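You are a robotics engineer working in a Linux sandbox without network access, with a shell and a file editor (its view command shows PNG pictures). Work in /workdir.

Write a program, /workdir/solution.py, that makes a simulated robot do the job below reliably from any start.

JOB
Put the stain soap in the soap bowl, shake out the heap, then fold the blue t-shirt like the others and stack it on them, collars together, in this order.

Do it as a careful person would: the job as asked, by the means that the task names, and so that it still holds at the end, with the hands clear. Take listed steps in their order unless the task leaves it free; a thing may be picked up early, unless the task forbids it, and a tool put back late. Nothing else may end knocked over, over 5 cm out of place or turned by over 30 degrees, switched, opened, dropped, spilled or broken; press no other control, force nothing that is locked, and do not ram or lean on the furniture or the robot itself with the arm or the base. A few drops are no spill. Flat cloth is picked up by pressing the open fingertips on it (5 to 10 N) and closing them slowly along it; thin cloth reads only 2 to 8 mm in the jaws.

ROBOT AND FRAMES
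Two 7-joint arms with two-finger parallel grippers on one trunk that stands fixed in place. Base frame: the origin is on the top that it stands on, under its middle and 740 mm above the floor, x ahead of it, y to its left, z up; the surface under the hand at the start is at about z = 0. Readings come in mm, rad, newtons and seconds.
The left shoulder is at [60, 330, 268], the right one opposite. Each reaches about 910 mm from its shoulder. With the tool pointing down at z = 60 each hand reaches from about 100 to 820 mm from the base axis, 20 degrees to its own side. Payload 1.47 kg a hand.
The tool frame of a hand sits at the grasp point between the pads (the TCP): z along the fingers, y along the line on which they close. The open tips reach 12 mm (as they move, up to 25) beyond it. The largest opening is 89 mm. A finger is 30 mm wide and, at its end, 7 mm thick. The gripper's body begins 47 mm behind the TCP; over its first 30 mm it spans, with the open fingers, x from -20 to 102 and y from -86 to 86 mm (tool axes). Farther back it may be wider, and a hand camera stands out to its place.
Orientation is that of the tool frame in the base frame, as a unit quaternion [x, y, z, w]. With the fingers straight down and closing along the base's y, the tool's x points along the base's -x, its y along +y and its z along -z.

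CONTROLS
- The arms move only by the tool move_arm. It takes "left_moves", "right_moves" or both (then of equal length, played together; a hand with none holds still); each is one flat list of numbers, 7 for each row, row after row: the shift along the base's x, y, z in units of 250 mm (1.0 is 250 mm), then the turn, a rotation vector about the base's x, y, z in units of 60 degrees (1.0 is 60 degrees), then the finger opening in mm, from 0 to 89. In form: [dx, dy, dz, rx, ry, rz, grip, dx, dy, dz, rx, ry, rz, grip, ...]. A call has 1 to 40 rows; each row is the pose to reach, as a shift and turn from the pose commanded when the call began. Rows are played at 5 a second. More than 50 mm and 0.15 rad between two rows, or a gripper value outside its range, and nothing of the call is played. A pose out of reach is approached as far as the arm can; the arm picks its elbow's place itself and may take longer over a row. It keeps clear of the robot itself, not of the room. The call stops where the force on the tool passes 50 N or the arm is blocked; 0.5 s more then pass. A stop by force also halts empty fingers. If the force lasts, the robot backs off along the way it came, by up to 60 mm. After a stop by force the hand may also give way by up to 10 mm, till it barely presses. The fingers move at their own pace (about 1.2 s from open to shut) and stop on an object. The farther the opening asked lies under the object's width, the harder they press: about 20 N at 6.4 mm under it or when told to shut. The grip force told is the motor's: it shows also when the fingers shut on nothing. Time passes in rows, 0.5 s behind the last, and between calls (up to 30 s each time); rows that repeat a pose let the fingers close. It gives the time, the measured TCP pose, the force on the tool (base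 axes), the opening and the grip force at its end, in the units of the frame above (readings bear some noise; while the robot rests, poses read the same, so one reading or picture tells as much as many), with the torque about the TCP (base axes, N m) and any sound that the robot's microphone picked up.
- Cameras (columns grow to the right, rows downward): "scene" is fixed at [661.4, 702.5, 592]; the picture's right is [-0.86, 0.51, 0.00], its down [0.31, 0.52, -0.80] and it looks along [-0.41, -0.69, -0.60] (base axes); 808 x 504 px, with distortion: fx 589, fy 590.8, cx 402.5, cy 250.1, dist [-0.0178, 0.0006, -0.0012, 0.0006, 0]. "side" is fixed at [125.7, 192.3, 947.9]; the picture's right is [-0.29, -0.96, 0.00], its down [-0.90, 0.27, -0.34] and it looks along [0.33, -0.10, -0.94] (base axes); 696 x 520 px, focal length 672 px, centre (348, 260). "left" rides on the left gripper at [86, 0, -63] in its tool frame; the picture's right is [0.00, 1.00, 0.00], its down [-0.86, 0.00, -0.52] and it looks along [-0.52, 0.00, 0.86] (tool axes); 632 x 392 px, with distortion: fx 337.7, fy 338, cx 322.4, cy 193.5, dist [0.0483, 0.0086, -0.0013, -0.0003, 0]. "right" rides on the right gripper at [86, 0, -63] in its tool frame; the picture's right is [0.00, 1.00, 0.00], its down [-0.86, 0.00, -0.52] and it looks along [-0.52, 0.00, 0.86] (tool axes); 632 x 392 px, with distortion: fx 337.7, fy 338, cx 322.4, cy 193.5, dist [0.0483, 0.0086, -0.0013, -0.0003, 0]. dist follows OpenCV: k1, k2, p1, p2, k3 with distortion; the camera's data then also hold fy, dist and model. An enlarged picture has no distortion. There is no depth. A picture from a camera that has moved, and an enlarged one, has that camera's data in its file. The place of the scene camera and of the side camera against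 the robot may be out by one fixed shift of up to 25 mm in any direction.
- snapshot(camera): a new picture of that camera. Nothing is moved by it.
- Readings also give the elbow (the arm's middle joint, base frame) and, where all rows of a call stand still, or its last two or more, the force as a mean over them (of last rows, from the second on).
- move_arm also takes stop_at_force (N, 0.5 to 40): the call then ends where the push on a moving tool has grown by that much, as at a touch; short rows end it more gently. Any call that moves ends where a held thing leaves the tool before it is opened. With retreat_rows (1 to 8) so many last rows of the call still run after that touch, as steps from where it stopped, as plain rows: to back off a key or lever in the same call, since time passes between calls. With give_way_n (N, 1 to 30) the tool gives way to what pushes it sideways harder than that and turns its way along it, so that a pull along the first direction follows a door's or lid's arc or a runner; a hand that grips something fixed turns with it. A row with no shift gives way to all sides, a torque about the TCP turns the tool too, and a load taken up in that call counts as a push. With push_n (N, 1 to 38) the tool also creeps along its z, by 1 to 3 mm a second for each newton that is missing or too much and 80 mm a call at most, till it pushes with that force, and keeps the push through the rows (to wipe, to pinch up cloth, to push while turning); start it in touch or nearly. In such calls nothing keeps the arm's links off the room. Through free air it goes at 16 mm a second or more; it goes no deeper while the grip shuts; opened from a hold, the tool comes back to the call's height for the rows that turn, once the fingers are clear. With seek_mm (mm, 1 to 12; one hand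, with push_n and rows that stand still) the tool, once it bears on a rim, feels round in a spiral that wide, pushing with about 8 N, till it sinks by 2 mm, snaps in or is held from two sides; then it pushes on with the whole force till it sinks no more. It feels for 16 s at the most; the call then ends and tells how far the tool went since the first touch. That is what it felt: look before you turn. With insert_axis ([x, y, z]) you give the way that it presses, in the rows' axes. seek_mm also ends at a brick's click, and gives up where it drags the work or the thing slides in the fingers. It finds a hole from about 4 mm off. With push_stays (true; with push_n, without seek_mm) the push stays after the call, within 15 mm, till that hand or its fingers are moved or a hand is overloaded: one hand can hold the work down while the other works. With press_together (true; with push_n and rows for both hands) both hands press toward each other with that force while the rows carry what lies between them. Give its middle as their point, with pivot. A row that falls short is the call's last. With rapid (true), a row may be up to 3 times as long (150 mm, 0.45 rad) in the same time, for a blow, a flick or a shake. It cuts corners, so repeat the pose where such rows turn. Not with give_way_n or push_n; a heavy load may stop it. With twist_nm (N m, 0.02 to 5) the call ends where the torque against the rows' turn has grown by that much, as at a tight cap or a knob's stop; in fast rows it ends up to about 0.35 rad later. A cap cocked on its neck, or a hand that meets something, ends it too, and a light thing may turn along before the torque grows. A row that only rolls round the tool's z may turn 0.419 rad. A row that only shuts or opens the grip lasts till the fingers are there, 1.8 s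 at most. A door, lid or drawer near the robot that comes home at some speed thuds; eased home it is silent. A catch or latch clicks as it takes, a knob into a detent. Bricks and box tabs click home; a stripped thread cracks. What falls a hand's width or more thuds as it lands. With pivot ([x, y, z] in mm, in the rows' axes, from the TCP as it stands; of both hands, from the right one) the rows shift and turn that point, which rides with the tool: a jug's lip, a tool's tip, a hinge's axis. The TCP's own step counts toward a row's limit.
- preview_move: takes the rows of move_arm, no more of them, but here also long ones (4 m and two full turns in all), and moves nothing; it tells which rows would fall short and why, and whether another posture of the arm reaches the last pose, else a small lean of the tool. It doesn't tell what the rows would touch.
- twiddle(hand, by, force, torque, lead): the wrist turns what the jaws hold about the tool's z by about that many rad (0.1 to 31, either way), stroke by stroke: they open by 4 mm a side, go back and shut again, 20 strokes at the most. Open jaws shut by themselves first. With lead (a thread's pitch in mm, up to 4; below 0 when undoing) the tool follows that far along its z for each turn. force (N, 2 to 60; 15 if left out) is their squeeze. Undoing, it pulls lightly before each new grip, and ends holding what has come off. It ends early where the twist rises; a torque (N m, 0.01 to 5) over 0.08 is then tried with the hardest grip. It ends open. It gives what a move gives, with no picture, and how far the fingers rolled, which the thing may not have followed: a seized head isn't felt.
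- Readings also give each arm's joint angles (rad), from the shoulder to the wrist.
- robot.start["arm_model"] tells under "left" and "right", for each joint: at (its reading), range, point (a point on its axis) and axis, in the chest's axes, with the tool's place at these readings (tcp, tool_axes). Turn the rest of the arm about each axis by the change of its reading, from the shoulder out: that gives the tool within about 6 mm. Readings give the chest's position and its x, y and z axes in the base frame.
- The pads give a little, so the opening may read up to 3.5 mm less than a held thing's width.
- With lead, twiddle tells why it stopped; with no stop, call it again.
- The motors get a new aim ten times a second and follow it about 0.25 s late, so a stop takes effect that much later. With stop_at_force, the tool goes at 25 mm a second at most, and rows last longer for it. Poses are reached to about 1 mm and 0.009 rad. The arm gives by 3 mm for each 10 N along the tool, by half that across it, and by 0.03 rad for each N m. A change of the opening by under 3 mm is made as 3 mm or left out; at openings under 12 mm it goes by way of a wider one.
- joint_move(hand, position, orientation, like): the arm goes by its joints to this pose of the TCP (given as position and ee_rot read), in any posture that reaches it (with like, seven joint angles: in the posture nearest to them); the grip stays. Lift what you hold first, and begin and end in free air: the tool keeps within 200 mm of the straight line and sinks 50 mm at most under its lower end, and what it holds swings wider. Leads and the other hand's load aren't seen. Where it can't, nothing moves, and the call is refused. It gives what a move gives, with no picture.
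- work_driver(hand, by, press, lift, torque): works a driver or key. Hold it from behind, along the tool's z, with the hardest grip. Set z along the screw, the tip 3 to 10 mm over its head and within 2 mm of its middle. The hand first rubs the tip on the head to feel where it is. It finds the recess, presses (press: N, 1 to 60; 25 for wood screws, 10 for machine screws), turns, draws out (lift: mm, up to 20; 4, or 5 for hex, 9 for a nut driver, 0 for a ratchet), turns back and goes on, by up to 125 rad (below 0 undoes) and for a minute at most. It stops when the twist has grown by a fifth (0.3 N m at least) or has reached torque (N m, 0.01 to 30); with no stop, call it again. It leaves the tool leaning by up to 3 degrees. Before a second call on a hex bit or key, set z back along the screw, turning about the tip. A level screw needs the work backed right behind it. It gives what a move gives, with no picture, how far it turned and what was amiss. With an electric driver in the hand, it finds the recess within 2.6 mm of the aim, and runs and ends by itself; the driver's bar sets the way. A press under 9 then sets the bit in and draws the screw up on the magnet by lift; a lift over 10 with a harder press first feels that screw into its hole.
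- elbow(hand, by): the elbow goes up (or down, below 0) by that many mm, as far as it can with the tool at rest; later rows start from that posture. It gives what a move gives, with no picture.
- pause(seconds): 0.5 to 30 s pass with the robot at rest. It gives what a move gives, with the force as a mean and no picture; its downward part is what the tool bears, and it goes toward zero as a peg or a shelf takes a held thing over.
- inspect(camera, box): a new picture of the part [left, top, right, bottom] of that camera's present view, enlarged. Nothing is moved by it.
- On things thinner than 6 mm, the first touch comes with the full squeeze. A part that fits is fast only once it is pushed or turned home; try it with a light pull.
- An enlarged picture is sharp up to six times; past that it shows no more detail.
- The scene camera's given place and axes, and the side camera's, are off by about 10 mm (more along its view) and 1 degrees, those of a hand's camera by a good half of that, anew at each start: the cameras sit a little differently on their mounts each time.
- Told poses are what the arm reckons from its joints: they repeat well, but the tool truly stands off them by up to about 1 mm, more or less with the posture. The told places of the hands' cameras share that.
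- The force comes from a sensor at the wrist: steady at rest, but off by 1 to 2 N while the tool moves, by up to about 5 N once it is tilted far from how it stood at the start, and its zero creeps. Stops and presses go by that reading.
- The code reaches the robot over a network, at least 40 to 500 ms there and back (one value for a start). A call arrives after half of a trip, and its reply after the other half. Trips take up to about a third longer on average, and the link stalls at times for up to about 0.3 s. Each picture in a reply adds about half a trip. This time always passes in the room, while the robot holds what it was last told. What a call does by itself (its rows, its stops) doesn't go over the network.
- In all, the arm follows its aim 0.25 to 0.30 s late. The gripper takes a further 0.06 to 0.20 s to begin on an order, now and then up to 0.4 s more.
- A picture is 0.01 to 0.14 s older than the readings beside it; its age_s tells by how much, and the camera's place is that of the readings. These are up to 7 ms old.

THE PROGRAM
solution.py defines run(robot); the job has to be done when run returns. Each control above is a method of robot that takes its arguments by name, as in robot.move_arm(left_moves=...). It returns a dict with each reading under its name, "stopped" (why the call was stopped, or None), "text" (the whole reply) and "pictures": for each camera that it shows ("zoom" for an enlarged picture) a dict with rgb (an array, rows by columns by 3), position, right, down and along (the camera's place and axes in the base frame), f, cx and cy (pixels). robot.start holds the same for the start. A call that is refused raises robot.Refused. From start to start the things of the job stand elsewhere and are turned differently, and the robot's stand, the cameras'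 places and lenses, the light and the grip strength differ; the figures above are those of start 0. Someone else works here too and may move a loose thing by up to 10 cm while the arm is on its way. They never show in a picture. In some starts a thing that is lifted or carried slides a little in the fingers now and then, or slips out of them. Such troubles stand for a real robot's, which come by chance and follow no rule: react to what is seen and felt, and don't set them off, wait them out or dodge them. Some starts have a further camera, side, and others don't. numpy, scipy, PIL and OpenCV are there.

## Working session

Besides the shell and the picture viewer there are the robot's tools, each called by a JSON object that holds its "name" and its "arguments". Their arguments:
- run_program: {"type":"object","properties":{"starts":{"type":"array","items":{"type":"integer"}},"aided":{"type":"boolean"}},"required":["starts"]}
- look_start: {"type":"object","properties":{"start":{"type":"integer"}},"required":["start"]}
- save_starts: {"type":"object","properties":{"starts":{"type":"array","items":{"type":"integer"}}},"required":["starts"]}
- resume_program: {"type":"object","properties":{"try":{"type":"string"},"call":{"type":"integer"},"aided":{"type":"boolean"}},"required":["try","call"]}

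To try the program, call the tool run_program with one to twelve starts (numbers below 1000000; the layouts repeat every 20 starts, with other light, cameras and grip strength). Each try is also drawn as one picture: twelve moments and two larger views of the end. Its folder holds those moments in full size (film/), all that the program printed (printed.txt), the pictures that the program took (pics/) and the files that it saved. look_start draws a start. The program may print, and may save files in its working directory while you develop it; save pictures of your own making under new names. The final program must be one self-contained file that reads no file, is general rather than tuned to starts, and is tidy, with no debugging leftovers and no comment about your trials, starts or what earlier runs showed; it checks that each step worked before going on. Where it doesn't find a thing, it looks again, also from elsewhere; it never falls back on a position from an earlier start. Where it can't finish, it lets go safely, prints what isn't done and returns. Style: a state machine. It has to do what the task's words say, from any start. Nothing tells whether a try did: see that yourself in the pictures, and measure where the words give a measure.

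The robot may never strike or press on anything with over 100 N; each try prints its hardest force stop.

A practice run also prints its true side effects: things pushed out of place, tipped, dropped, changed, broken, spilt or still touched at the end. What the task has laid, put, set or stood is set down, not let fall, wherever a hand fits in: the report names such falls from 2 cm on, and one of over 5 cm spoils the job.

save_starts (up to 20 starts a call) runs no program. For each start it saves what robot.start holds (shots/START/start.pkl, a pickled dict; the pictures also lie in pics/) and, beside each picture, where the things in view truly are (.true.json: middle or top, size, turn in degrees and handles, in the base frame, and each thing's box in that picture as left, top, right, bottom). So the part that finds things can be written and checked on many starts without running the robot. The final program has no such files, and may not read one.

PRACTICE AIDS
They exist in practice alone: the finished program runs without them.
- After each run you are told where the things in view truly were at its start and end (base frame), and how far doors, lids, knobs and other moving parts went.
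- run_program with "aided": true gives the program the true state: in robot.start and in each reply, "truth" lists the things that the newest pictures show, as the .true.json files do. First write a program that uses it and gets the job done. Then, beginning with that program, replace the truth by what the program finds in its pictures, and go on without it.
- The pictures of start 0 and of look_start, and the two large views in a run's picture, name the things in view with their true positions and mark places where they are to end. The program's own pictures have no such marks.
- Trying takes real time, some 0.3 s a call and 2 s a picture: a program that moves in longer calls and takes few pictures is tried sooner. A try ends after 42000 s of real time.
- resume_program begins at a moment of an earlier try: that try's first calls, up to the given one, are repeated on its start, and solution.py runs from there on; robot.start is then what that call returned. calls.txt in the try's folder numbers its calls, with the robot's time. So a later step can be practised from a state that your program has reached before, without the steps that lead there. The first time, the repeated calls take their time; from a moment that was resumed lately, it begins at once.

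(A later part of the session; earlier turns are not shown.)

```bash
cd /workdir; cat src/b_sight.py src/c_cloth.py
```

```text
class Patch:
    """A top-down raster of a level plane; rows run along `angle`, columns to its left."""

    def __init__(self, centre, half, step, angle=0.0):
        self.step, self.axes = step, np.array([unit(angle), unit(angle + 90)])
        half = np.broadcast_to(half, 2)
        self.shape = tuple(int(2 * h / step) + 1 for h in half)
        self.corner = np.array(centre[:2], float) - half @ self.axes
        self.xy = self.world(np.moveaxis(np.indices(self.shape), 0, -1))

    def world(self, cells):
        return self.corner + self.step * np.asarray(cells, float) @ self.axes

    def read(self, image, xy):
        """The image's values at base-frame points."""
        cells = np.moveaxis((xy - self.corner) @ self.axes.T / self.step, -1, 0)
        return ndimage.map_coordinates(image.astype(np.float32), cells, order=1, mode='nearest')

    def disc(self, radius):
        size = 2 * int(round(radius / self.step)) + 1
        return cv2.getStructuringElement(cv2.MORPH_ELLIPSE, (size, size))

    def morph(self, mask, operation, radius):
        return cv2.morphologyEx(mask.astype(np.uint8), operation, self.disc(radius)) > 0

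    def depth(self, mask):
        """Distance from the mask's border in mm: positive inside, negative outside."""
        inner, outer = (cv2.distanceTransform(m.astype(np.uint8), cv2.DIST_L2, 0) for m in (mask, ~mask))
        return np.where(mask, inner - .5, .5 - outer) * self.step

    def blobs(self, mask, least):
        """The connected parts of the mask with at least that area, largest first."""
        count, labels, stats, _ = cv2.connectedComponentsWithStats(mask.astype(np.uint8))
        areas = stats[:, cv2.CC_STAT_AREA] * self.step ** 2
        return [labels == k for k in sorted(range(1, count), key=lambda k: -areas[k]) if areas[k] >= least]

    def area(self, mask):
        return mask.sum() * self.step ** 2

    def outline(self, mask):
        contours = cv2.findContours(mask.astype(np.uint8), cv2.RETR_EXTERNAL, cv2.CHAIN_APPROX_NONE)[0]
        return self.world(max(contours, key=len)[:, 0, ::-1])

    def hull(self, mask):
        filled = np.zeros(self.shape, np.uint8)
        return cv2.fillConvexPoly(filled, cv2.convexHull(cv2.findNonZero(mask.astype(np.uint8))), 1) > 0


class Box:
    """A rectangle on the table: its length lies along the heading `angle`."""

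    def __init__(self, centre, angle, length, width):
        self.centre, self.angle, self.length, self.width = np.array(centre, float), angle, length, width
        self.axes = np.array([unit(angle), unit(angle + 90)])

    @classmethod
    def around(cls, points):
        centre, (a, b), angle = cv2.minAreaRect(points.astype(np.float32))
        return cls(centre, angle, a, b) if a > b else cls(centre, angle + 90, b, a)

    def point(self, along, across):
        return self.centre + np.array([along, across]) @ self.axes

    def corners(self):
        return np.array([self.point(a * self.length / 2, b * self.width / 2) for a in (1, -1) for b in (1, -1)])

    def local(self, xy):
        return (xy - self.centre) @ self.axes.T

    def outside(self, xy):
        """Distance of points from the rectangle, negative inside."""
        over = abs(self.local(xy)) - [self.length / 2, self.width / 2]
        return norm(np.maximum(over, 0)) + np.minimum(over.max(-1), 0)


class View:
    """A picture of a hand camera. Its colours are read as log ratios against the table's green."""

    def __init__(self, hand, picture, opening):
        self.hand, self.rgb = hand, np.ascontiguousarray(picture['rgb'])
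        self.lens = np.array([[picture['f'], 0, picture['cx']], [0, picture.get('fy', picture['f']), picture['cy']], [0, 0, 1]])
        self.dist = np.array(picture.get('dist', [0] * 5), float)
        self.told = np.array([picture[k] for k in ('right', 'down', 'along')]).T, np.array(picture['position'])
        self.frame, self.position = self.told
        red, green, blue = np.moveaxis(np.log(cv2.GaussianBlur(self.rgb.astype(np.float32), (0, 0), .7) + 6), -1, 0)
        self.tones = np.dstack([green, red - green, blue - green])
        self.clear = np.ones(self.rgb.shape[:2], np.uint8)
        for side in (1, -1):
            finger = np.array([(x, side * y, z) for z, thick, wide in ((33 - opening / 7, 12, 10), (-35, 25, 22))
                               for x in (-wide, wide) for y in (opening / 2 - 4, opening / 2 + thick)]) - [86, 0, -63]
            pixels = self.pixels(finger @ np.array([[0, 1, 0], [-.86, 0, -.52], [-.52, 0, .86]]).T)
            cv2.fillConvexPoly(self.clear, cv2.convexHull(pixels.astype(np.int32)), 0)

    def pixels(self, local):
        depth = np.maximum(local[..., 2], 1e-3)
        x, y = np.clip(local[..., 0] / depth, -3, 3), np.clip(local[..., 1] / depth, -3, 3)
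        k1, k2, p1, p2, k3 = self.dist
        r2 = np.minimum(x * x + y * y, 1.5)
        gain = 1 + k1 * r2 + k2 * r2 ** 2 + k3 * r2 ** 3
        bent = np.stack([x * gain + 2 * p1 * x * y + p2 * (r2 + 2 * x * x), y * gain + p1 * (r2 + 2 * y * y) + 2 * p2 * x * y], -1)
        return (bent * np.diag(self.lens)[:2] + self.lens[:2, 2]).astype(np.float32)

    def rays(self, pixels):
        flat = cv2.undistortPoints(np.array(pixels, float).reshape(-1, 1, 2), self.lens, self.dist)[:, 0]
        rays = np.c_[flat, np.ones(len(flat))]
        return rays / norm(rays)[:, None]

    def mount(self, error):
        """Corrects the told camera pose by a turn and a shift in the camera's own axes."""
        frame, position = self.told
        self.frame, self.position = frame @ Rot.from_rotvec(error[:3]).as_matrix(), position + frame @ error[3:]

    def onto(self, patch, z, image):
        pixels = self.pixels((np.dstack([patch.xy, np.full(patch.shape, z)]) - self.position) @ self.frame)
        return cv2.remap(image, pixels, None, cv2.INTER_LINEAR)

    def table_tones(self):
        patch = Patch((380, 0), (260, 380), 8)
        tones = self.onto(patch, 0, self.tones)[self.onto(patch, 0, self.clear) > 0]
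        return tones[(tones[:, 1] < .12) & (tones[:, 1] > -.24) & (tones[:, 2] < -.04) & (tones[:, 2] > -.42)]

    def balance(self, green):
        """Takes the camera's cast and this picture's exposure out of the tones."""
        tones = self.table_tones()
        level = tones[norm(tones[:, 1:] - green[1:]) < .06, 0]
        self.tones = self.tones - np.float32([np.median(level) if len(level) > 40 else green[0], *green[1:]])

    def colours(self, patch, z):
        """Masks of the colours of the job's things on the plane at height z."""
        seen = self.onto(patch, z, self.clear) > 0
        light, red, blue = np.moveaxis(self.onto(patch, z, self.tones), -1, 0)
        masks = dict(green=(np.hypot(red + .02, blue - .02) < .11) & (abs(light) < .6),
                     blue=(blue - .6 * red > .25) & (red < .04) & (blue > .12),
                     red=(red > .45) & (blue > -.14),
                     yellow=(light > .15) & (blue - .5 * red < -.17) & (red < .33),
                     white=(light > .27) & (blue > .02) & (red > -.08) & (red < .3), seen=seen)
        return {name: mask & seen for name, mask in masks.items()}


def mount_errors(views):
    """How each hand camera sits on its mount, from features that several pictures share."""
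    sift, features, matches = cv2.SIFT_create(1500, contrastThreshold=.004), [], []
    for view in views:
        keys, looks = sift.detectAndCompute(cv2.cvtColor(view.rgb, cv2.COLOR_RGB2GRAY), view.clear)
        pixels = np.array([k.pt for k in keys])
        plain = cv2.erode((norm(view.tones[..., 1:]) < .13).astype(np.uint8), np.ones((9, 9)))
        features.append((view.rays(pixels), np.sqrt(looks / looks.sum(1, keepdims=True)), plain[tuple(pixels.T[::-1].astype(int))] > 0))
    for i, j in itertools.combinations(range(len(views)), 2):
        alike = features[i][1] @ features[j][1].T
        best, (second, first) = alike.argmax(1), np.sort(alike, 1)[:, -2:].T
        for a in np.flatnonzero((1 - first < .7 * (1 - second)) & (alike.argmax(0)[best] == np.arange(len(best)))):
            matches.append([i, j, *features[i][0][a], *features[j][0][best[a]], features[i][2][a] & features[j][2][best[a]]])
    matches = np.array(matches).reshape(-1, 9)
    frames, positions = (np.array([view.told[k] for view in views]) for k in (0, 1))
    which, spread = [HANDS.index(view.hand) for view in views], np.repeat([.01, 5.0], 3)

    def meet(x):
        errors = (x.reshape(2, 6) * spread)[which]
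        frame, position = frames @ Rot.from_rotvec(errors[:, :3]).as_matrix(), positions + (frames @ errors[:, 3:, None])[..., 0]
        i, j = matches[:, :2].T.astype(int)
        a, b = (frame[i] @ matches[:, 2:5, None])[..., 0], (frame[j] @ matches[:, 5:8, None])[..., 0]
        across, base = np.cross(a, b), position[j] - position[i]
        sine = np.maximum(norm(across), 1e-6)
        reach = (np.cross(base, b) * across).sum(1) / sine ** 2
        return (base * across).sum(1) / sine, position[i, 2] + reach * a[:, 2], sine

    def misfit(x):
        miss, height, sine = meet(x)
        return np.r_[miss, (height * sine)[matches[:, 8] > 0], 1.5 * x]

    x = np.zeros(12)
    miss, height, sine = meet(x)
    matches = matches[(abs(miss) < 30) & (height > -60) & (height < 160) & (sine > .12)]
    for scale in (4, 1.5):
        x = least_squares(misfit, x, loss='cauchy', f_scale=scale).x
    return dict(zip(HANDS, x.reshape(2, 6) * spread))


def find_table(views):
    patch = Patch((500, 0), (900, 1300), 8)
    green = sum(patch.morph(view.colours(patch, 0)['green'], cv2.MORPH_OPEN, 16) for view in views) > 0
    table = Box.around(patch.outline(patch.blobs(green, 0)[0]))
    return Box(table.centre, table.angle, table.length + 20, table.width + 20)


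def sightings(views, patch, z, colour, least, table):
    """Blobs of a colour on the table that a view shows whole, each with how steeply it is seen."""
    for view in views:
        colours = view.colours(patch, z)
        hidden = patch.morph(~colours['seen'], cv2.MORPH_DILATE, 6)
        for blob in patch.blobs(patch.morph(colours[colour], cv2.MORPH_OPEN, 4), least):
            centre = patch.xy[blob].mean(0)
            if table.outside(centre) < -20 and not (blob & hidden).any():
                yield blob, colours, norm(centre - view.position[:2]) / view.position[2] + view.position[2] / 2000


def find_bowl(views, patch, table):
    """The centre of the round white rim, or None."""
    found = []
    for blob, _, slant in sightings(views, patch, BOWL_HEIGHT, 'white', 4000, table):
        centre, radius = cv2.minEnclosingCircle(patch.outline(blob).astype(np.float32))
        if abs(radius - BOWL_RADIUS) < 7 and patch.area(patch.hull(blob)) > .88 * np.pi * radius ** 2:
            found.append((slant, centre))
    return np.array(min(found)[1]) if found else None


def find_soap(views, patch, table):
    found = []
    for blob, _, slant in sightings(views, patch, SOAP[2] / 2, 'yellow', 900, table):
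        box = Box.around(patch.outline(blob))
        if .6 * SOAP[0] < box.length < 1.5 * SOAP[0] and .8 * SOAP[2] < box.width < 1.6 * SOAP[1]:
            found.append((slant, box))
    return min(found, key=lambda f: f[0])[1] if found else None


def square_up(patch, mask, angle):
    """The rectangle along the middle parts of a roughly rectangular mask's four sides."""
    outline, centre = patch.outline(mask), patch.xy[mask].mean(0)
    for _ in range(3):
        axes = np.array([unit(angle), unit(angle + 90)])
        local, half = (outline - centre) @ axes.T, 2 * abs((patch.xy[mask] - centre) @ axes.T).mean(0)
        sides, tilts = {}, []
        for k, sign in itertools.product((0, 1), (1, -1)):
            side = local[(sign * local[:, k] > 0) & (abs(local[:, 1 - k]) < .75 * half[1 - k])]
            if len(side) < 10:
                raise Trouble('the cloth has no four sides')
            sides[k, sign] = np.median(side[:, k]) + sign * patch.step / 2
            tilts.append((2 * k - 1) * np.degrees(np.arctan(np.polyfit(side[:, 1 - k], side[:, k], 1)[0])))
        centre = centre + np.array([sides[k, 1] + sides[k, -1] for k in (0, 1)]) / 2 @ axes
        angle += np.mean(tilts)
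    return Box(centre, angle, *(sides[k, 1] - sides[k, -1] for k in (0, 1)))


def find_pile(views, patch, table):
    """The top shirt of the pile, its length heading from the collar to the end that shows the print."""
    found = []
    for blob, colours, slant in sightings(views, patch, PILE_HEIGHT - 6, 'red', 20000, table):
        shirt = patch.hull(blob)
        box, motif = Box.around(patch.outline(shirt)), colours['white'] & shirt
        if 150 < box.width and box.length < 300 and patch.area(motif) > 1000:
            toward = heading(patch.xy[motif].mean(0) - box.centre)
            found.append((slant, square_up(patch, shirt, toward + wrap(box.angle - toward, 90))))
    return min(found, key=lambda f: f[0])[1] if found else None


class Eyes:
    """Takes pictures with the hand cameras, once these are calibrated on a round of views."""
    ROUND = (((380, 330, 560), 0, 31), ((400, 20, 560), -70, 31), ((480, 330, 420), 55, 31), ((480, 200, 480), 0, 58))

    def __init__(self, rig):
        self.rig, self.green, self.errors, self.table = rig, None, None, None

    def shoot(self, hand):
        view = View(hand, self.rig.robot.snapshot(camera=hand)['pictures'][hand], self.rig.opening(hand))
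        if self.errors:
            view.balance(self.green[hand])
            view.mount(self.errors[hand])
        return view

    def look_round(self, offset=0.0):
        """Views of the whole table from both hands; the first round also calibrates the cameras."""
        views = [] if self.errors else [self.shoot(hand) for hand in HANDS]
        self.rig.rest()
        for hand in HANDS:
            if self.rig.grip[hand] < 85:
                self.rig.set_grip([hand], 89)
            for (x, y, z), camera, lean in self.ROUND:
                self.rig.travel({hand: ((at((x - offset, y * SIDE[hand]), z), tool(camera * SIDE[hand], lean)), None)})
                views.append(self.shoot(hand))
            self.rig.rest([hand])
        if not self.errors:
            self.green = {h: np.median(np.concatenate([v.table_tones() for v in views if v.hand == h]), 0) for h in HANDS}
            for view in views:
                view.balance(self.green[view.hand])
            self.errors = mount_errors(views)
            for view in views:
                view.mount(self.errors[view.hand])
            self.table = find_table(views)
        return views

    def above(self, xy, height=690.0, angle=0.0):
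        """A view from as straight above the point as a hand gets, the picture's top toward `angle` if it can."""
        def options(hand, _):
            out, found = xy - self.rig.arms[hand].base, []
            for back, lower, turn in itertools.product((0, 100, 200, 300), (0, 70), (0, 30, -30, 60, -60, 90, -90)):
                if back and turn:
                    continue
                pose = tool(heading(out) if back else angle + turn, 31 + np.degrees(np.arctan2(back, height - lower)))
                camera = at(xy - back * out / norm(out), height - lower)
                found.append(Option([(camera - pose.apply([86, 0, -63 - TIP]), pose)],
                                    back / 15 + lower / 20 + abs(turn) / 20 + norm(out) / 150))
            return found

        plan = self.rig.assign([xy], options)
        self.rig.approach(plan, 89)
        return self.shoot(plan.hands[0])


class Cloth:
    """The blue shirt as one view shows it: its silhouette, outline and print, and what shows of the red shirt beside it."""

    def __init__(self, view, table, z=4.0):
        wide = Patch(view.position, (520, 640), 4.0)
        blobs = wide.blobs(wide.morph(view.colours(wide, z)['blue'], cv2.MORPH_OPEN, 4), 1500)
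        points = [wide.xy[b] for b in blobs if table.outside(wide.xy[b].mean(0)) < 0]
        if not points:
            raise Trouble('the blue shirt is not in view')
        low, high = np.concatenate(points).min(0), np.concatenate(points).max(0)
        self.patch = patch = Patch((low + high) / 2, (high - low) / 2 + 50, 1.0)
        colours = view.colours(patch, z)
        blue = np.any(patch.blobs(cv2.GaussianBlur(colours['blue'].astype(np.float32), (0, 0), 1.5) > .5, 800), 0)
        inside, near = patch.depth(patch.hull(blue)), patch.depth(blue)
        self.motif = np.zeros(patch.shape, bool)
        for mark in patch.blobs(colours['white'], 60):
            self.motif |= mark & (inside > -3) & ((inside[mark] > 2).mean() > .6 and near[mark].max() > -7)
        joined = patch.morph(blue | self.motif, cv2.MORPH_CLOSE, 4) & patch.morph(self.motif, cv2.MORPH_DILATE, 8)
        self.mask = ndimage.binary_fill_holes(patch.blobs(blue | joined, 0)[0])
        self.motif &= self.mask
        self.whole = not (patch.morph(~colours['seen'], cv2.MORPH_DILATE, 4) & self.mask).any()
        self.field = patch.depth(self.mask)
        self.outline, self.points = patch.outline(self.mask), patch.xy[self.mask]
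        self.centre = self.points.mean(0)
        self.red = patch.xy[patch.morph(colours['red'], cv2.MORPH_OPEN, 4) & (table.outside(patch.xy) < -20)]

    def depth(self, xy):
        return self.patch.read(self.field, xy)

    def pinch(self, tip):
        """The point and closing heading that take a tip of the outline with the least cloth under the open fingers."""
        point = tip - 4 * unit(heading(tip - self.points[norm(self.points - tip) < 30].mean(0)))
        fingers = np.array([(side * 26, across) for side in (1, -1) for across in (-12, 0, 12)])
        under = lambda angle: (np.maximum(self.depth(point + fingers @ [unit(angle), unit(angle + 90)]) + 5, 0) ** 2).sum()
        return point, min(range(0, 180, 5), key=under)

    def tips(self):
        """Pairs of points that stick out of the shirt's bulk, as cuffs and corners do; the likeliest pair first."""
        patch, tips = self.patch, []
        beyond = -patch.depth(self.field > 24) - 24
        for tip in patch.blobs(self.mask & (beyond > 3), 8)[:7]:
            points = patch.xy[tip & (beyond > beyond[tip].max() - 2)]
            tips.append((points.mean(0), patch.area(tip)))
        worth = lambda a, b: min(norm(a[0] - b[0]), 450) ** 1.2 * np.sqrt(min(a[1], 150) * min(b[1], 150))
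        return [(a[0], b[0]) for a, b in sorted(itertools.combinations(tips, 2), key=lambda pair: -worth(*pair))]

    def beside(self, tip, other):
        """Points of the outline near a tip, by falling distance from the other tip."""
        found = [tip]
        for point in self.outline[np.argsort(-norm(self.outline - other))]:
            if norm(point - tip) < 150 and norm(point - other) > 160 and norm(np.array(found) - point).min() > 35:
                found.append(point)
        return found[1:]

    def farthest(self, direction, among):
        """The outline's farthest point in a direction, among some of its points."""
        points = self.outline[among] if np.any(among) else self.outline
        reach = points @ direction
        return points[reach > reach.max() - 2].mean(0)

    def body(self):
        """The hem with both side seams, as a Box centred on the hem and heading for the collar; or None."""
        hem = [(0, y) for y in np.linspace(-.8, .8, 11)]
        marks = np.array(hem + [(x, side) for side in (1, -1) for x in np.linspace(40, 180, 8)])

        def misfit(x):
            depth = self.depth(x[:2] + (marks * [1, x[3] / 2]) @ [unit(x[2]), unit(x[2] + 90)])
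            return np.r_[np.where(marks[:, 0] > 110, np.minimum(depth, 6), depth), (x[3] - HEM) / 8]

        corners = cv2.approxPolyDP(cv2.convexHull(self.outline.astype(np.float32)), 4, True)[:, 0].astype(float)
        guesses = []
        for a, b in itertools.permutations(corners, 2):
            angle = heading(a - b) - 90
            if 270 < norm(a - b) < 390 and (self.centre - a) @ unit(angle) > 80:
                guesses.append(np.r_[(a + b) / 2, angle, HEM])
        fits = [least_squares(misfit, x, loss='soft_l1', f_scale=4, x_scale=[4, 4, 1, 4], max_nfev=30).x
                for x in sorted(guesses, key=lambda x: abs(misfit(x)).mean())[:4]]
        for x in sorted(fits, key=lambda x: abs(misfit(x)).mean())[:1]:
            body = Box(x[:2], x[2], 0, x[3])
            body.misfit = abs(misfit(x)).mean()
            along, across = body.local(self.patch.xy[self.motif]).T
            body.face_up = (along < 270).sum() > 300
            if body.misfit < 4.5 and abs(x[3] - HEM) < 35 and ((along < 150) | (abs(across) > 100)).sum() < 400:
                return body
        return None

    def corner(self, frame, along, across, reach=70):
        """The outline's corner near the frame's point (along, across), with `along` 0 at the hem."""
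        outward = np.array([-1 if along < 100 else 1, np.sign(across)]) @ frame.axes / np.sqrt(2)
        return self.farthest(outward, norm(self.outline - frame.point(along, across)) < reach)

    def end(self, frame, across, way):
        """Where the cloth ends on a line along the frame, ahead (way 1) or behind (way -1)."""
        among = abs(frame.local(self.outline)[:, 1] - across) < 10
        return frame.point(frame.local(self.farthest(way * frame.axes[0], among))[0], across)

    def neck(self, frame):
        """The middle between the collar's two points."""
        local = frame.local(self.outline)
        return np.mean([self.farthest(frame.axes[0], abs(local[:, 1] - 60 * side) < 35) for side in (1, -1)], 0)

    def sleeve(self, frame, side):
        """The sleeve's tip, or the middle of its crease if it is tucked under."""
        along, across = frame.local(self.outline).T
        return self.farthest(np.array([.3, side]) @ frame.axes, (along > 290) & ((along < 395) | (abs(across) > TUCKED)))

    def edges(self, frame, stations):
        """How far the cloth reaches to the left and to the right of the frame's axis at each station."""
        local = frame.local(self.points)
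        rows = [local[abs(local[:, 0] - x) < 6, 1] for x in stations]
        return {side: np.array([(side * row).max(initial=0) + 1 for row in rows]) for side in (1, -1)}
```

```bash
cd /workdir; cat src/d_hands.py; cat dev/t_turn.py; cat dev/necks.py; cat dev/lib.py
```

```text
LEANS = ((0, 0), (20, 2), (35, 6), (-15, 3))        # leans of the tool about the closing line, with their costs
FEASIBLE = 40.0                                     # a plan that costs more is not carried out
HOLD = 74.0                                         # the folded shirt is held this far to each side of its middle
PAT_DEPTH = 9.0                                     # a pat presses the shirt down to this thickness
ANY_CLOTH, ALL_LAYERS = .8, 5.5                     # the least opening of jaws that hold cloth, or the whole folded shirt


class Style:
    """How cloth is pinched and let go; lengths in mm."""

    def __init__(self, bite, thick=3.0, land=12.0, loss=0.0, loose=11.0, follow=45.0, rise=3.0, diagonal=False):
        self.bite, self.diagonal = bite, diagonal   # the jaws' opening; whether they close across a corner
        self.thick, self.land = thick, land         # the cloth's height at the pinch; the fingertips' at the end
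        self.loss, self.loose = loss, loose         # the length that the pinch gathers up; how far the jaws open to let go
        self.follow, self.rise = follow, rise       # how far the loosened fingers go on, and up

    def pinch(self, edge, out, side=None):
        """The point and closing heading for an edge facing `out`, by a corner on its `side` if there is one."""
        inset = self.bite / 2 - 7
        if side is None:
            return edge - inset * out, heading(out)
        return edge - inset * out - 17 * side, heading(out + self.diagonal * side)


HEAP = Style(45, thick=15, land=14, follow=0)
SHOULDER = Style(45, thick=15, land=14, follow=20)
FETCH = Style(45, thick=45, land=25, follow=0)
HEM_LAY = Style(45, land=12, follow=20)
FLAP_HEM = Style(45, land=12, loss=46)
FLAP_SLEEVE = Style(45, thick=5, land=20, loss=30)
HALF = Style(45, thick=10, land=24, loss=15, diagonal=True)
PACKET = Style(70, thick=18, land=PILE_HEIGHT + 27, loss=23, loose=26, follow=40, rise=30)


def touching(xy, z, turn, opening=0.0):
    """The pose in which the lowest corner of a fingertip is at height z."""
    x, y, _ = abs(turn.as_matrix()[2])
    return at(xy, z + 13 * x + (opening / 2 + 5) * y), turn


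def tilted(angle, side, tilt, roll, twist):
    """Jaws that close along a heading, the camera on one side, tilted ahead, rolled to the left and twisted."""
    return tool(angle + 90 * side + twist, np.hypot(tilt, roll), angle + heading((tilt, roll)))


def backed(pose, by):
    """The pose drawn back along the fingers."""
    return pose[0] - by * pose[1].apply([0, 0, 1]), pose[1]


def leaving(xy, way, turn, style):
    """The last poses of a path: down, on along `way` while the cloth slides out, and up."""
    end = xy + style.follow * way
    return [touching(xy, style.land, turn, 16), touching(end, style.land + style.rise, turn, 16), (at(end, style.land + 110), turn)]


class Hands:
    """Plans and carries out the ways of handling the shirt."""

    def __init__(self, rig):
        self.rig = rig

    def clear_of(self, pinch):
        """The pinch, moved away from the bowl and the pile as far as the fingers need."""
        point, closing = pinch
        for outside, _ in self.rig.obstacles:
            away = outside(point + np.eye(2)) - outside(point)
            point = point + np.clip(CLEAR - outside(point), 0, 60) * away
        return point, closing

    def take(self, plan, least=ANY_CLOTH):
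        """Presses the open fingertips on the cloth and shuts them; gives the plan as it is then followed."""
        rig = self.rig
        plan = rig.begin(plan, max(o.style.bite for o in plan.options.values()))
        rig.move({h: [(o.path[1][0] + [0, 0, o.style.thick + 4], o.path[1][1])] for h, o in plan.options.items()})
        wait = 4 + int(max(o.style.thick for o in plan.options.values()) / 4)
        rig.play({h: [(rig.pose[h], rig.grip[h])] * wait + [(rig.pose[h], 0)] for h in plan.hands}, push_n=7)
        if any(rig.pose[h][0][2] - o.path[1][0][2] > max(o.style.thick, 17) for h, o in plan.options.items()):
            raise Trouble('the fingers did not get down')
        if min(rig.opening(hand) for hand in plan.hands) < least:
            rig.play({h: [(rig.pose[h], o.style.bite)] for h, o in plan.options.items()})
            raise Trouble('too little cloth in the jaws')
        return plan

    def check_hold(self, plan):
        if min(self.rig.opening(hand) for hand in plan.hands) < ANY_CLOTH:
            raise Trouble('the cloth has slipped out of the jaws')

    def release(self, plan, ends):
        """Loosens the jaws at the first of three poses, lets the cloth slide out up to the second and rises."""
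        rows = {}
        for hand, (first, second, third) in ends.items():
            loose = max(self.rig.opening(hand), 5) + plan.options[hand].style.loose
            rows[hand] = ([(first, loose), (between(first, second, .5), loose), (second, loose), (second, loose + 14)]
                          + [(between(second, third, k / 3), loose + 14) for k in (1, 2, 3)])
        self.rig.play(rows)

    def carry_out(self, plan, pause=None, least=ANY_CLOTH):
        """Pinches, follows the paths, with a stop before the pose `pause` for the cloth to hang still, and lets go."""
        plan = self.take(plan, least)
        for first, last in ((2, pause), (pause, -2)) if pause else ((2, -2),):
            self.rig.move(plan.part(first, last), step=35)
            self.check_hold(plan)
        self.release(plan, plan.part(-3))

    def lay_path(self, hand, way, spot, span, style):
        """Picks up a point, hangs the shirt out and draws it down over the table toward the spot."""
        point, camera, lean, turn, pitch, last_lean, far, scale = way
        over = lambda along, z: at(spot.point(along * scale, SIDE[hand] * span / 2), z * scale)
        bearing = heading(over(350, 0)[:2] - self.rig.arms[hand].base)
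        toward = bearing - np.clip(wrap(bearing - spot.angle), -20, 20)
        first, high, last = tool(camera, lean), tool(camera + turn, pitch, toward), tool(camera + turn, last_lean)
        return [(at(point, 170), first), touching(point, 0, first), (at(point, 170), first), (over(250, 610), high),
                (over(far, 540), high), (over(far - 40, 420), high), (over(250, 170), tool(camera + turn, 20, toward)),
                (over(80, 50), last)] + leaving(over(10, 0)[:2], -spot.axes[0], last, style)

    def plan_lay(self, pinches, spot, style, span=None, scale=1.0):
        """The pinches are the left hand's and the right one's; `span` is their distance along the cloth, if it is known,
        and `scale` the share of the shirt's length that hangs from them."""
        turn = wrap(spot.angle + 90 - heading(pinches[0][0] - pinches[1][0]))

        def options(hand, pinch, far):
            (point, closing), found = self.clear_of(pinch), []
            for flip, (lean, cost), (last, more), pitch, extra in itertools.product(
                    (90, -90), LEANS, LEANS[::3], (40, 58), (0,) if span else (0, 45, -45)):
                way = point, closing + flip, lean, turn + extra, pitch, last, far, scale
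                cost += more + abs(extra) / 20 + (540 - far) / 20 * bool(span) + max(abs(turn) - 100, 0) / 2
                found.append(Option(self.lay_path(hand, way, spot, span or 450, style), cost, way=way, style=style, span=span))
            return found

        return cheapest(self.rig.choose({hand: options(hand, pinch, far) for hand, pinch in zip(HANDS, pinches)})
                        for far in ((540, 460) if span else (480,)) if abs(turn) <= 140)

    def lay(self, plan, spot):
        """Lifts the shirt by two points, pulls it taut, shakes it and lays it down."""
        rig, plan = self.rig, self.take(plan)
        part = lambda width, first, last=None: {h: self.lay_path(h, o.way, spot, width, o.style)[first:last]
                                                for h, o in plan.options.items()}
        apart, span = lambda: norm(rig.pose['left'][0] - rig.pose['right'][0]), plan.options['left'].span
        rig.move(part(span or min(apart() + 70, 400), 2, 4), step=80)
        self.check_hold(plan)
        if not span:
            rig.move(part(465, 3, 4), stop_at_force=2.5)
            span = apart() - 15
        swings = [at(along * spot.axes[0], z) for along, z in ((0, 0), (70, -40), (-50, -10), (70, -40), (-50, -10), (70, -40), (0, 0))]
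        rig.play({h: [((pose[0] + swing, pose[1]), 0) for swing in swings] for h, (pose,) in part(span, 3, 4).items()}, rapid=True)
        self.check_hold(plan)
        rig.move(part(span, 4, 9), step=70)
        self.release(plan, part(span, 8))

    def plan_fetch(self, point, z, spot):
        """One hand lifts the shirt by a point at height z and draws it down over the spot."""
        def options(hand, _):
            found, base, above = [], self.rig.arms[hand].base, spot.point(300, 0)
            for turn, (lean, cost), early in itertools.product((0, 45, -45, 90, -90), LEANS, (0, .6)):
                first, raised = (tool(heading(point - base) + turn, k, heading(point - base)) for k in (lean, 40))
                high, last = (tool(heading(above - base), k) for k in (35, 10))
                path = [(at(point, z + 170), first), touching(point, z, first), (at(point, z + 200), first),
                        (at(point + early * (above - point), 520), raised), (at(above, 520), high)]
                found.append(Option(path + leaving(spot.point(140, 0), -spot.axes[0], last, FETCH),
                                    cost + abs(turn) / 45 + 8 * early, style=FETCH))
            return found

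        return self.rig.assign([point], options)

    def plan_fold(self, jobs):
        """Each job (pinch, landing point, style) takes cloth over a fold line in an arc."""
        def options(hand, job):
            (start, closing), end, style = job
            radius, way, found = norm(end - start) / 2, (end - start) / norm(end - start), []
            turn = -2 * wrap(closing - heading(way), 180) * style.diagonal
            for flip, (lean, cost), (last_lean, more) in itertools.product((90, -90), LEANS, LEANS):
                first, last = tool(closing + flip, lean), tool(closing + flip + turn, last_lean)
                arc = [(at(start + (end - start) * s, 8 + radius * k + style.land * s), between((start, first), (end, last), s)[1])
                       for s, k in ((.12, .4), (.35, .7), (.6, .66), (.85, .3))]
                path = [(at(start, 130), first), touching(start, 0, first)] + arc + leaving(end, way, last, style)
                found.append(Option(path, cost + more, style=style))
            return found

        return self.rig.assign(jobs, options)

    @staticmethod
    def carrying_sides(pile):
        """The side of the packet that each hand takes."""
        return dict(zip(HANDS, (1, -1) if abs(wrap(pile.angle)) < 60 else (-1, 1)))

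    def plan_packet_pinch(self, hem, pile):
        """The carry's first part alone, for a packet whose open end lies at this frame."""
        def options(side):
            point, found = hem.point(-5, side * HOLD), []
            for tilt, roll, twist in itertools.product((-4, 1, 6), (0, 7, -7), (0, 15, -15)):
                turn = tilted(hem.angle, side, tilt, roll, twist)
                found.append(Option([(at(point, 140), turn), touching(point, 0, turn)], (6 - tilt) ** 2 / 5 + abs(roll) / 7 + abs(twist) / 5))
            return found

        return self.rig.choose({hand: options(side) for hand, side in self.carrying_sides(pile).items()})

    def plan_carry(self, packet, edges, pile):
        """Hangs the packet from two points of its collar end and lays it on the pile, fold first.

        At the pinch, at the touch-down and at the end each tool has a tilt toward the fold, a roll and a twist.
        Where the pile's far edge is out of reach, the packet hangs askew and touches down with one corner."""
        sides = self.carrying_sides(pile)
        toward = sides[max(HANDS, key=lambda hand: norm(pile.centre - self.rig.arms[hand].base))]
        wanted, spread = np.array([12, 0, 0, 25, 0, 0, 22, 0, 0]), np.array([5, 9, 9, 22, 25, 14, 18, 22, 12])

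        def option(hand, x, skew):
            def turn(frame, *angles):
                return tilted(frame.angle, sides[hand], *angles)

            def hung(share, rise):
                ahead = unit(pile.angle + toward * skew * share)
                hanging = share * max((pile.point(packet.length / 2, k * packet.width / 2) - end) @ ahead for k in (1, -1))
                return at(end + hanging * ahead, PILE_HEIGHT + hanging + rise), turn(pile, *(share * x[3:6] + (1 - share) * x[6:]))

            start = PACKET.pinch(edges[sides[hand]], -packet.axes[0])[0]
            along, across = packet.local(start) + [PACKET.loss, 0]
            end, length, first = pile.point(along, across), packet.length / 2 - along, turn(packet, *x[:3])
            lifted, over = (at(start + length * packet.axes[0], length + 40), turn(packet, 20, *x[1:3])), hung(1, 45)
            middle = between(lifted, over, .5)
            path = [(at(start, 140), first), touching(start, 0, first), (at(start + 15 * packet.axes[0], 45), first), lifted,
                    (middle[0] + [0, 0, 30], middle[1]), over, hung(1, 0), hung(.5, 12)]
            off = (x - wanted - [0, 0, 0, 0, 0, x[2], 0, 0, x[2]]) / spread
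            cost = off @ off + min(x[0] - 2, 0) ** 2 / 3 + min(x[6] + 18, 0) ** 2 / 14 + skew / 4
            landed, loosened, _ = leaving(end, -pile.axes[0], turn(pile, *x[6:]), PACKET)
            return Option(path + [landed, loosened, backed(loosened, 130)], cost, x=x, style=PACKET, skew=skew)

        def guesses(hand):
            leans = []
            for along in (packet.length / 2, 60 - packet.length / 2):
                out = pile.point(along, HOLD * sides[hand]) - self.rig.arms[hand].base
                leans.append(np.clip((norm(out) - 665) / 3.2, 15, 70) * unit(heading(out) - pile.angle))
            return [np.r_[8, 0, twist, *(leans[0] + [more, 0]), twist, *(leans[1] + [more, 0]), twist]
                    for twist in (0, 20, -20) for more in (0, 15)]

        def refined(plan):
            return self.rig.refine(plan, lambda hand, x: option(hand, x, plan.options[hand].skew), spread)

        plans = []
        for skew in (0, 12, 24):
            if cheapest(plans).cost > 20 + skew / 2:
                plans.append(refined(self.rig.choose({h: [option(h, x, skew) for x in guesses(h)] for h in HANDS})))
        return cheapest(refined(plan) if plan.cost > FEASIBLE else plan for plan in plans)

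    def plan_pats(self, packet):
        """One open hand pats the shirt on the pile flat, along its sides and its fold, as far as the arm reaches."""
        marks = [(-72, 60), (-15, 60), (38, 60), (76, 60), (64, 0), (76, -60), (38, -60), (-15, -60), (-72, -60)]

        def options(hand, _):
            base, found = self.rig.arms[hand].base, []
            points = [p for p in (packet.point(*mark) for mark in marks) if norm(p - base) < 865] or [packet.centre]
            for flip, more in itertools.product((0, 180), (0, 12)):
                path = []
                for point in points:
                    bearing, lean = heading(point - base), np.clip((norm(point - base) - 665) / 3.2, 0, 58) + more
                    path += [touching(point, PILE_HEIGHT + z, tool(bearing + flip, lean, bearing)) for z in (62, PAT_DEPTH, 62)]
                found.append(Option([backed(path[0], 90)] + path + [backed(path[-1], 60)], 4 * (len(marks) - len(points)) + more / 6))
            return found

        return self.rig.assign([packet], options)

    def pat(self, plan):
        self.rig.move(self.rig.begin(plan, 50).part(1), step=20)
exec(open('/workdir/dev/lib.py').read())
def setup(T):
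    J=job_of(T); sp=[e for e in T.E if e['kind']=='spot'][-1]; J.spot,J.rough_spot=B_(sp['box']),B_(sp['rough'])
    J.rig.obstacles=[(lambda xy: norm(xy - J.bowl) - BOWL_RADIUS, BOWL_HEIGHT), (lambda xy: J.pile.outside(xy), PILE_HEIGHT)]; return J
if __name__=='__main__':
  for a in sys.argv[1:]:
    s,n=a.split(':'); T=Try(s); J=setup(T); J.cloth=Cloth(T.view(int(n)),T.table,4); bp=J.best_place
    def best(half,angles,reh):
        def r(p,b):
            c=reh(p,b); h=np.array(half,float); o=np.r_[h,h*[1,-1]]; o=np.concatenate([np.linspace(a,b,9) for a,b in itertools.combinations(o,2)])@p.axes+p.centre
            if os.environ.get('X'): print('   ',r0([*p.centre,p.angle]),'haz %.0f'%J.hazard(o),'pile %.0f'%J.pile.outside(o).min(),'cost %.0f'%c)
            return c
        return bp(half,angles,r)
    J.best_place=best; J.lay=lambda plan,place: print(a,'lay',r0([*place.centre,place.angle]),'%.0f'%plan.cost); t=time.time(); r=J.turn_round(); print('  ->',r and r.__name__,'%.0fs'%(time.time()-t))
exec(open('/workdir/dev/lib.py').read())
D=[]
for T in batch(*map(int,sys.argv[1:])):
    M=[e for e in T.E if e['kind']=='measure']
    for i in range(len(M)-2):
        if [m['state'] for m in M[i:i+3]]!=['check_sides','check_packet','check_stack']: continue
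        N=[[l for l in T.looks if l['n']<=m['n']][-1] for m in M[i:i+3]]; t=[T.truth(l['n']) for l in N]
        if not all(t): continue
        S,P,K=[B_(m['shape']) for m in M[i:i+3]]; pile=B_(M[i+2]['pile']); nk=[np.array(x['neck'][:2]) for x in t]
        c=Cloth(T.view(N[0]['n']),T.table,6); own=[np.array(x['own_corners'])[:2,:2].mean(0) for x in t]
        h=[k for k in T.takes if k['state']=='fold_half' and k['n']>=N[0]['n']][0]; pin=np.mean([S.local(p[1][0][:2])[1] for p in h['paths'].values()])
        red=[T.truth(k,'red') for k in T.pics if T.truth(k,'red')][-1]; RP=Box(red['centre'][:2],pile.angle,0,0)
        cs=[np.array(x['corners'])[:,:2].mean(0) for x in t]
        d=[S.local(nk[0])[1],S.local(c.neck(S))[1],pin,S.local(nk[1])[1],P.local(nk[1])[1],K.local(nk[2])[1],RP.local(nk[2])[1],S.local(cs[0])[1],P.local(cs[1])[1],K.local(cs[2])[1],*RP.local(pile.centre),*RP.local(K.centre)]; D.append(d)
        print('%4s'%T.name,'strip true %4d seen %4d pinch mid %4d | after half: in strip %4d in packet %4d | stack: own %4d red %4d | corner mids %4d %4d %4d | pile seen %3d %3d | stack at %3d %3d'%tuple(d))
print(np.round(np.mean(D,0),1),np.round(np.std(D,0),1))
import sys,time,json,glob,os,re,pickle; sys.path.insert(0,'/workdir/tools')
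from pic import load
for _f in ('a_motion','b_sight','c_cloth','d_hands','e_job'):
    if os.path.exists(f'/workdir/src/{_f}.py'): exec(compile(open(f'/workdir/src/{_f}.py').read(),_f+'.py','exec'))
def r0(v,k=0): return np.round(np.array(v,float),k).tolist() if k else np.round(np.array(v,float)).astype(int).tolist()
def handpics(d): return [f for f in sorted(glob.glob(d+'/pics/*.png')) if 'left' in f or 'right' in f]
def mk(f,op=89): return View('left' if 'left' in f else 'right',load(f),op)
class Run:
    def __init__(s,d,sl=slice(2,10)):
        s.d=d; s.V=[mk(f) for f in handpics(d)[sl]]
        s.green={h:np.median(np.concatenate([v.table_tones() for v in s.V if v.hand==h]),0) for h in HANDS}
        for v in s.V: v.balance(s.green[v.hand])
        c=d+'/mount.pkl'
        if not os.path.exists(c): pickle.dump(mount_errors(s.V),open(c,'wb'))
        s.err=pickle.load(open(c,'rb'))
        for v in s.V: v.mount(s.err[v.hand])
        s.table=find_table(s.V)
    def view(s,f,op=89):
        if isinstance(f,int): f=glob.glob(s.d+'/pics/%03d_*.png'%f)[0]
        v=mk(f,op); v.balance(s.green[v.hand]); v.mount(s.err[v.hand]); return v
def show(patch,img): return np.ascontiguousarray(img[::-1,::-1])
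def px(patch,xy):
    c=(np.array(xy)-patch.corner)@patch.axes.T/patch.step; return np.stack([patch.shape[1]-1-c[...,1],patch.shape[0]-1-c[...,0]],-1).round().astype(np.int32)
def sheet(I,cols,out):
    H=max(i.shape[0] for i in I); W=max(i.shape[1] for i in I); I=[np.pad(i,((0,H-i.shape[0]),(0,W-i.shape[1]),(0,0))) for i in I]
    I=I+[I[0]*0]*(-len(I)%cols); cv2.imwrite(out,np.vstack([np.hstack(I[i:i+cols]) for i in range(0,len(I),cols)])[...,::-1])
def label(im,t,y=16): cv2.putText(im,t,(4,y),0,.5,(0,0,0),3); cv2.putText(im,t,(4,y),0,.5,(255,255,255),1); return im
def drawbox(im,patch,b,col=(255,255,0)): cv2.polylines(im,[px(patch,[b.point(a*b.length/2,c*b.width/2) for a,c in((1,1),(1,-1),(-1,-1),(-1,1))])],True,col,1)
def looks(d):
    fs=sorted(glob.glob(d+'/pics/*.png')); out=[]
    for i,f in enumerate(fs):
        if 'scene' in f and i>4 and 'scene' not in fs[i-1] and fs[i-1][-8:]==fs[i-2][-8:] and json.load(open(fs[i-2][:-3]+'json'))['position'][2]>550: out.append(fs[i-2])
    return out
def pic(v,c,half,s,z=4,ang=0,outline=True):
    q=Patch((c.points.min(0)+c.points.max(0))/2,half,s,ang); im=show(q,v.onto(q,z,v.rgb))
    if outline: cv2.polylines(im,[px(q,c.outline)],True,(255,255,0),1)
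    return q,im
class Try:
    """A run with the events.pkl layer"""
    def __init__(s,d):
        if not os.path.isdir(d): d=sorted(glob.glob('/workdir/runs/*_start%s'%d))[-1]
        s.d=d; s.name=d.split('start')[-1]; s.E=pickle.load(open(d+'/events.pkl','rb')); c=[e for e in s.E if e['kind']=='calib'][-1]
        s.green,s.err,s.table,s.bowl,s.pile=c['green'],c['errors'],B_(c['table']),c['bowl'],B_(c['pile'])
        s.pics={e['n']:e for e in s.E if e['kind']=='pic'}; s.looks=[e for e in s.E if e['kind']=='look']; s.takes=[e for e in s.E if e['kind']=='take']
    def rgb(s,n): return cv2.imread(s.d+'/v%03d.png'%n)[...,::-1].copy()
    def view(s,n):
        e=s.pics[n]; v=View(e['camera'],dict(e['data'],rgb=s.rgb(n)),e['opening']); v.balance(s.green[v.hand]); v.mount(s.err[v.hand]); return v
    def tagged(s,t): return [n for n,e in s.pics.items() if e['tag']==t]
    def truth(s,n,name='blue'): return next((t for t in s.pics[n]['truth'] or [] if name in t['name']),None)
def B_(b): return b and Box(b[:2],*b[2:])
def batch(*k): return [Try(d) for a in k for d in sorted(glob.glob('/workdir/runs/%03d_start*'%a),key=lambda d:int(d.split('start')[-1])) if os.path.exists(d+'/events.pkl')]
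class R0:
    class Refused(Exception): pass
    def __init__(s,i): s.start=pickle.load(open(f'/workdir/shots/{i}/start.pkl','rb'))
def job_of(T):
    J=Job(R0(int(T.name)%20)); J.bowl,J.pile,J.eyes.table=T.bowl,T.pile,T.table; return J
def explain(J,plan):
    paths={h:o.path for h,o in plan.options.items()}; n=len(next(iter(paths.values()))); B={}
    for h,p in paths.items():
        arm=J.rig.arms[h]; q0,st,b=arm.follow([p],[4]*(n-1)); B[h]=b[0]; print(h,'strain',r0(st,1),'own',r0(plan.options[h].cost,1),getattr(plan.options[h],'way',''))
        q=q0
        for k in range(n):
            for sh in ((1,) if k==0 else (.25,.5,.75,1)):
                P=p[0] if k==0 else between(p[k-1],p[k],sh); q,e=arm.inverse(q,tcp_of(P)[None],P[1].as_matrix()[None],6)
            print('   ',k,r0(p[k][0]),r0(q[0],2),r0(e,3),r0(arm.follow([p[:k+1]],[4]*k)[1],1))
    if len(B)==2:
        a,b=B['left'],B['right']; d=norm(a[:,:,None,:3]-b[:,None,:,:3])-a[:,:,None,3]-b[:,None,:,3]
        print('gap',[(r0(x.min()),*map(int,np.unravel_index(x.argmin(),x.shape))) for x in d[::4]])
```

```bash
cd /workdir; X=1 python dev/t_turn.py 361:92 361:126; python dev/necks.py 21 20 | tail -30
```

```text
    [460, 10, 90] haz 0 pile 27 cost inf
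    [380, 60, 75] haz 0 pile 27 cost inf
    [460, 80, 90] haz 8 pile 96 cost inf
    [390, 110, 75] haz 1 pile 77 cost inf
    [470, 130, 90] haz 6 pile 146 cost inf
    [400, 160, 75] haz 10 pile 127 cost inf
    [240, 170, 0] haz 23 pile 17 cost 211
    [480, 20, 105] haz 33 pile 24 cost inf
    [460, 110, -90] haz 301 pile -85 cost 7157
    [410, 110, -90] haz 186 pile -61 cost 819
    [410, 90, -75] haz 392 pile -98 cost inf
    [340, 70, -75] haz 192 pile -62 cost inf
    [270, 210, 0] haz 62 pile 51 cost 48
    [240, -40, 0] haz 167 pile -55 cost 38
    [320, 90, 60] haz 68 pile 3 cost inf
    [230, 210, -15] haz 75 pile -13 cost 37
    [210, 20, 30] haz 141 pile -36 cost inf
    [230, 0, 45] haz 126 pile -38 cost inf
    [480, 150, -105] haz 235 pile -68 cost inf
    [300, 10, -60] haz 269 pile -73 cost inf
361:92 lay [240, -40, 0] 14
  -> None 12s
    [460, 10, 90] haz 0 pile 27 cost inf
    [380, 60, 75] haz 0 pile 27 cost inf
    [470, 60, 90] haz 2 pile 76 cost inf
    [390, 110, 75] haz 1 pile 77 cost inf
    [470, 110, 90] haz 3 pile 126 cost inf
    [250, 180, 0] haz 10 pile 27 cost 59
    [400, 160, 75] haz 8 pile 127 cost inf
    [480, 20, 105] haz 29 pile 24 cost inf
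    [420, 110, -90] haz 166 pile -57 cost inf
    [470, 110, -90] haz 327 pile -89 cost inf
    [240, 230, -15] haz 52 pile 5 cost 26
    [220, 140, 0] haz 73 pile -8 cost inf
    [410, 90, -75] haz 365 pile -94 cost inf
361:126 lay [250, 180, 0] 41
  -> None 8s
 361 strip true   10 seen   12 pinch mid   -2 | after half: in strip   16 in packet   18 | stack: own   11 red   23 | corner mids   -3    2   -4 | pile seen   0   1 | stack at   2   7
 363 strip true   14 seen   12 pinch mid    8 | after half: in strip   17 in packet   13 | stack: own   16 red   16 | corner mids    8   -6   -4 | pile seen   0   1 | stack at  -4   9
 365 strip true    5 seen    2 pinch mid    9 | after half: in strip   -2 in packet   -1 | stack: own    2 red    4 | corner mids    8    0    2 | pile seen   0   1 | stack at  -3   1
 369 strip true    2 seen    1 pinch mid    0 | after half: in strip    8 in packet    0 | stack: own    0 red    3 | corner mids    4   -3   -2 | pile seen   0   0 | stack at  -2   6
 371 strip true    0 seen   -1 pinch mid   -2 | after half: in strip    2 in packet    1 | stack: own    2 red    2 | corner mids   -2   -4   -3 | pile seen   0   2 | stack at   0   0
 375 strip true   10 seen    9 pinch mid    6 | after half: in strip    6 in packet    4 | stack: own    5 red   14 | corner mids    5   -4    1 | pile seen   0   1 | stack at  -4   3
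 382 strip true    7 seen    8 pinch mid    7 | after half: in strip    7 in packet    8 | stack: own   15 red   14 | corner mids    6   -2   -1 | pile seen   0   1 | stack at   2   6
 392 strip true    5 seen    5 pinch mid    6 | after half: in strip    8 in packet   11 | stack: own   21 red   19 | corner mids    1   -4    0 | pile seen  -1   1 | stack at  -6  -4
 402 strip true    9 seen    8 pinch mid    1 | after half: in strip    9 in packet   14 | stack: own   21 red   18 | corner mids   -4   -5    1 | pile seen   0   1 | stack at  -4   0
 412 strip true   -8 seen    5 pinch mid   11 | after half: in strip   -1 in packet    0 | stack: own   15 red   16 | corner mids    0   -3    4 | pile seen   0   2 | stack at  -2  -5
 432 strip true    3 seen    3 pinch mid    3 | after half: in strip    4 in packet   10 | stack: own   13 red   17 | corner mids    2    0    1 | pile seen   0   1 | stack at  -4  -2
 452 strip true   13 seen   14 pinch mid    0 | after half: in strip   18 in packet   21 | stack: own   22 red   16 | corner mids    1   -1    4 | pile seen   0   1 | stack at   0 -10
 342 strip true    8 seen    8 pinch mid   10 | after half: in strip   14 in packet   16 | stack: own   24 red   23 | corner mids    5    0    0 | pile seen   0   1 | stack at  -2   2
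 343 strip true   12 seen    8 pinch mid    6 | after half: in strip   13 in packet    9 | stack: own   11 red   16 | corner mids    4   -7   -3 | pile seen  -1   1 | stack at   4  13
 345 strip true   -1 seen   -1 pinch mid   -2 | after half: in strip   -8 in packet   -9 | stack: own    0 red    0 | corner mids   -2   -1    2 | pile seen   0   1 | stack at   0   0
 347 strip true  -11 seen  -13 pinch mid   -3 | after half: in strip  -19 in packet  -15 | stack: own   -2 red   -6 | corner mids   -2   -1    4 | pile seen   0   2 | stack at  -3   0
 348 strip true   -2 seen   -2 pinch mid    1 | after half: in strip   -3 in packet   -6 | stack: own    1 red   -1 | corner mids    1    2    5 | pile seen   0   2 | stack at  -2   6
 350 strip true   13 seen   11 pinch mid    8 | after half: in strip   14 in packet   11 | stack: own    9 red   18 | corner mids    9   -3   -2 | pile seen   0   1 | stack at   0   3
 352 strip true  -12 seen  -13 pinch mid    2 | after half: in strip  -13 in packet  -12 | stack: own    7 red    3 | corner mids   -3   -9   -6 | pile seen   0   1 | stack at  -1  -2
 356 strip true    6 seen    5 pinch mid   -5 | after half: in strip    9 in packet   10 | stack: own   -1 red    5 | corner mids   -7   -2   -5 | pile seen  -1   1 | stack at   0   7
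 362 strip true   -7 seen   -7 pinch mid    6 | after half: in strip   -6 in packet   -5 | stack: own    2 red   -4 | corner mids    0   -7   -2 | pile seen   0   0 | stack at   1   6
 372 strip true   12 seen   10 pinch mid    8 | after half: in strip   17 in packet   17 | stack: own   79 red   78 | corner mids    0   -6   -4 | pile seen   0   0 | stack at -64 -12
[ 4.2  4.1  3.8  5.1  5.5 12.6 13.7  1.4 -3.2 -0.8 -0.4  1.6 -4.4  1.8] [ 8.2  7.7  5.1 10.3 10.4 16.7 16.6  4.6  3.2  3.5  0.5  0.5 13.5  6.3]
```

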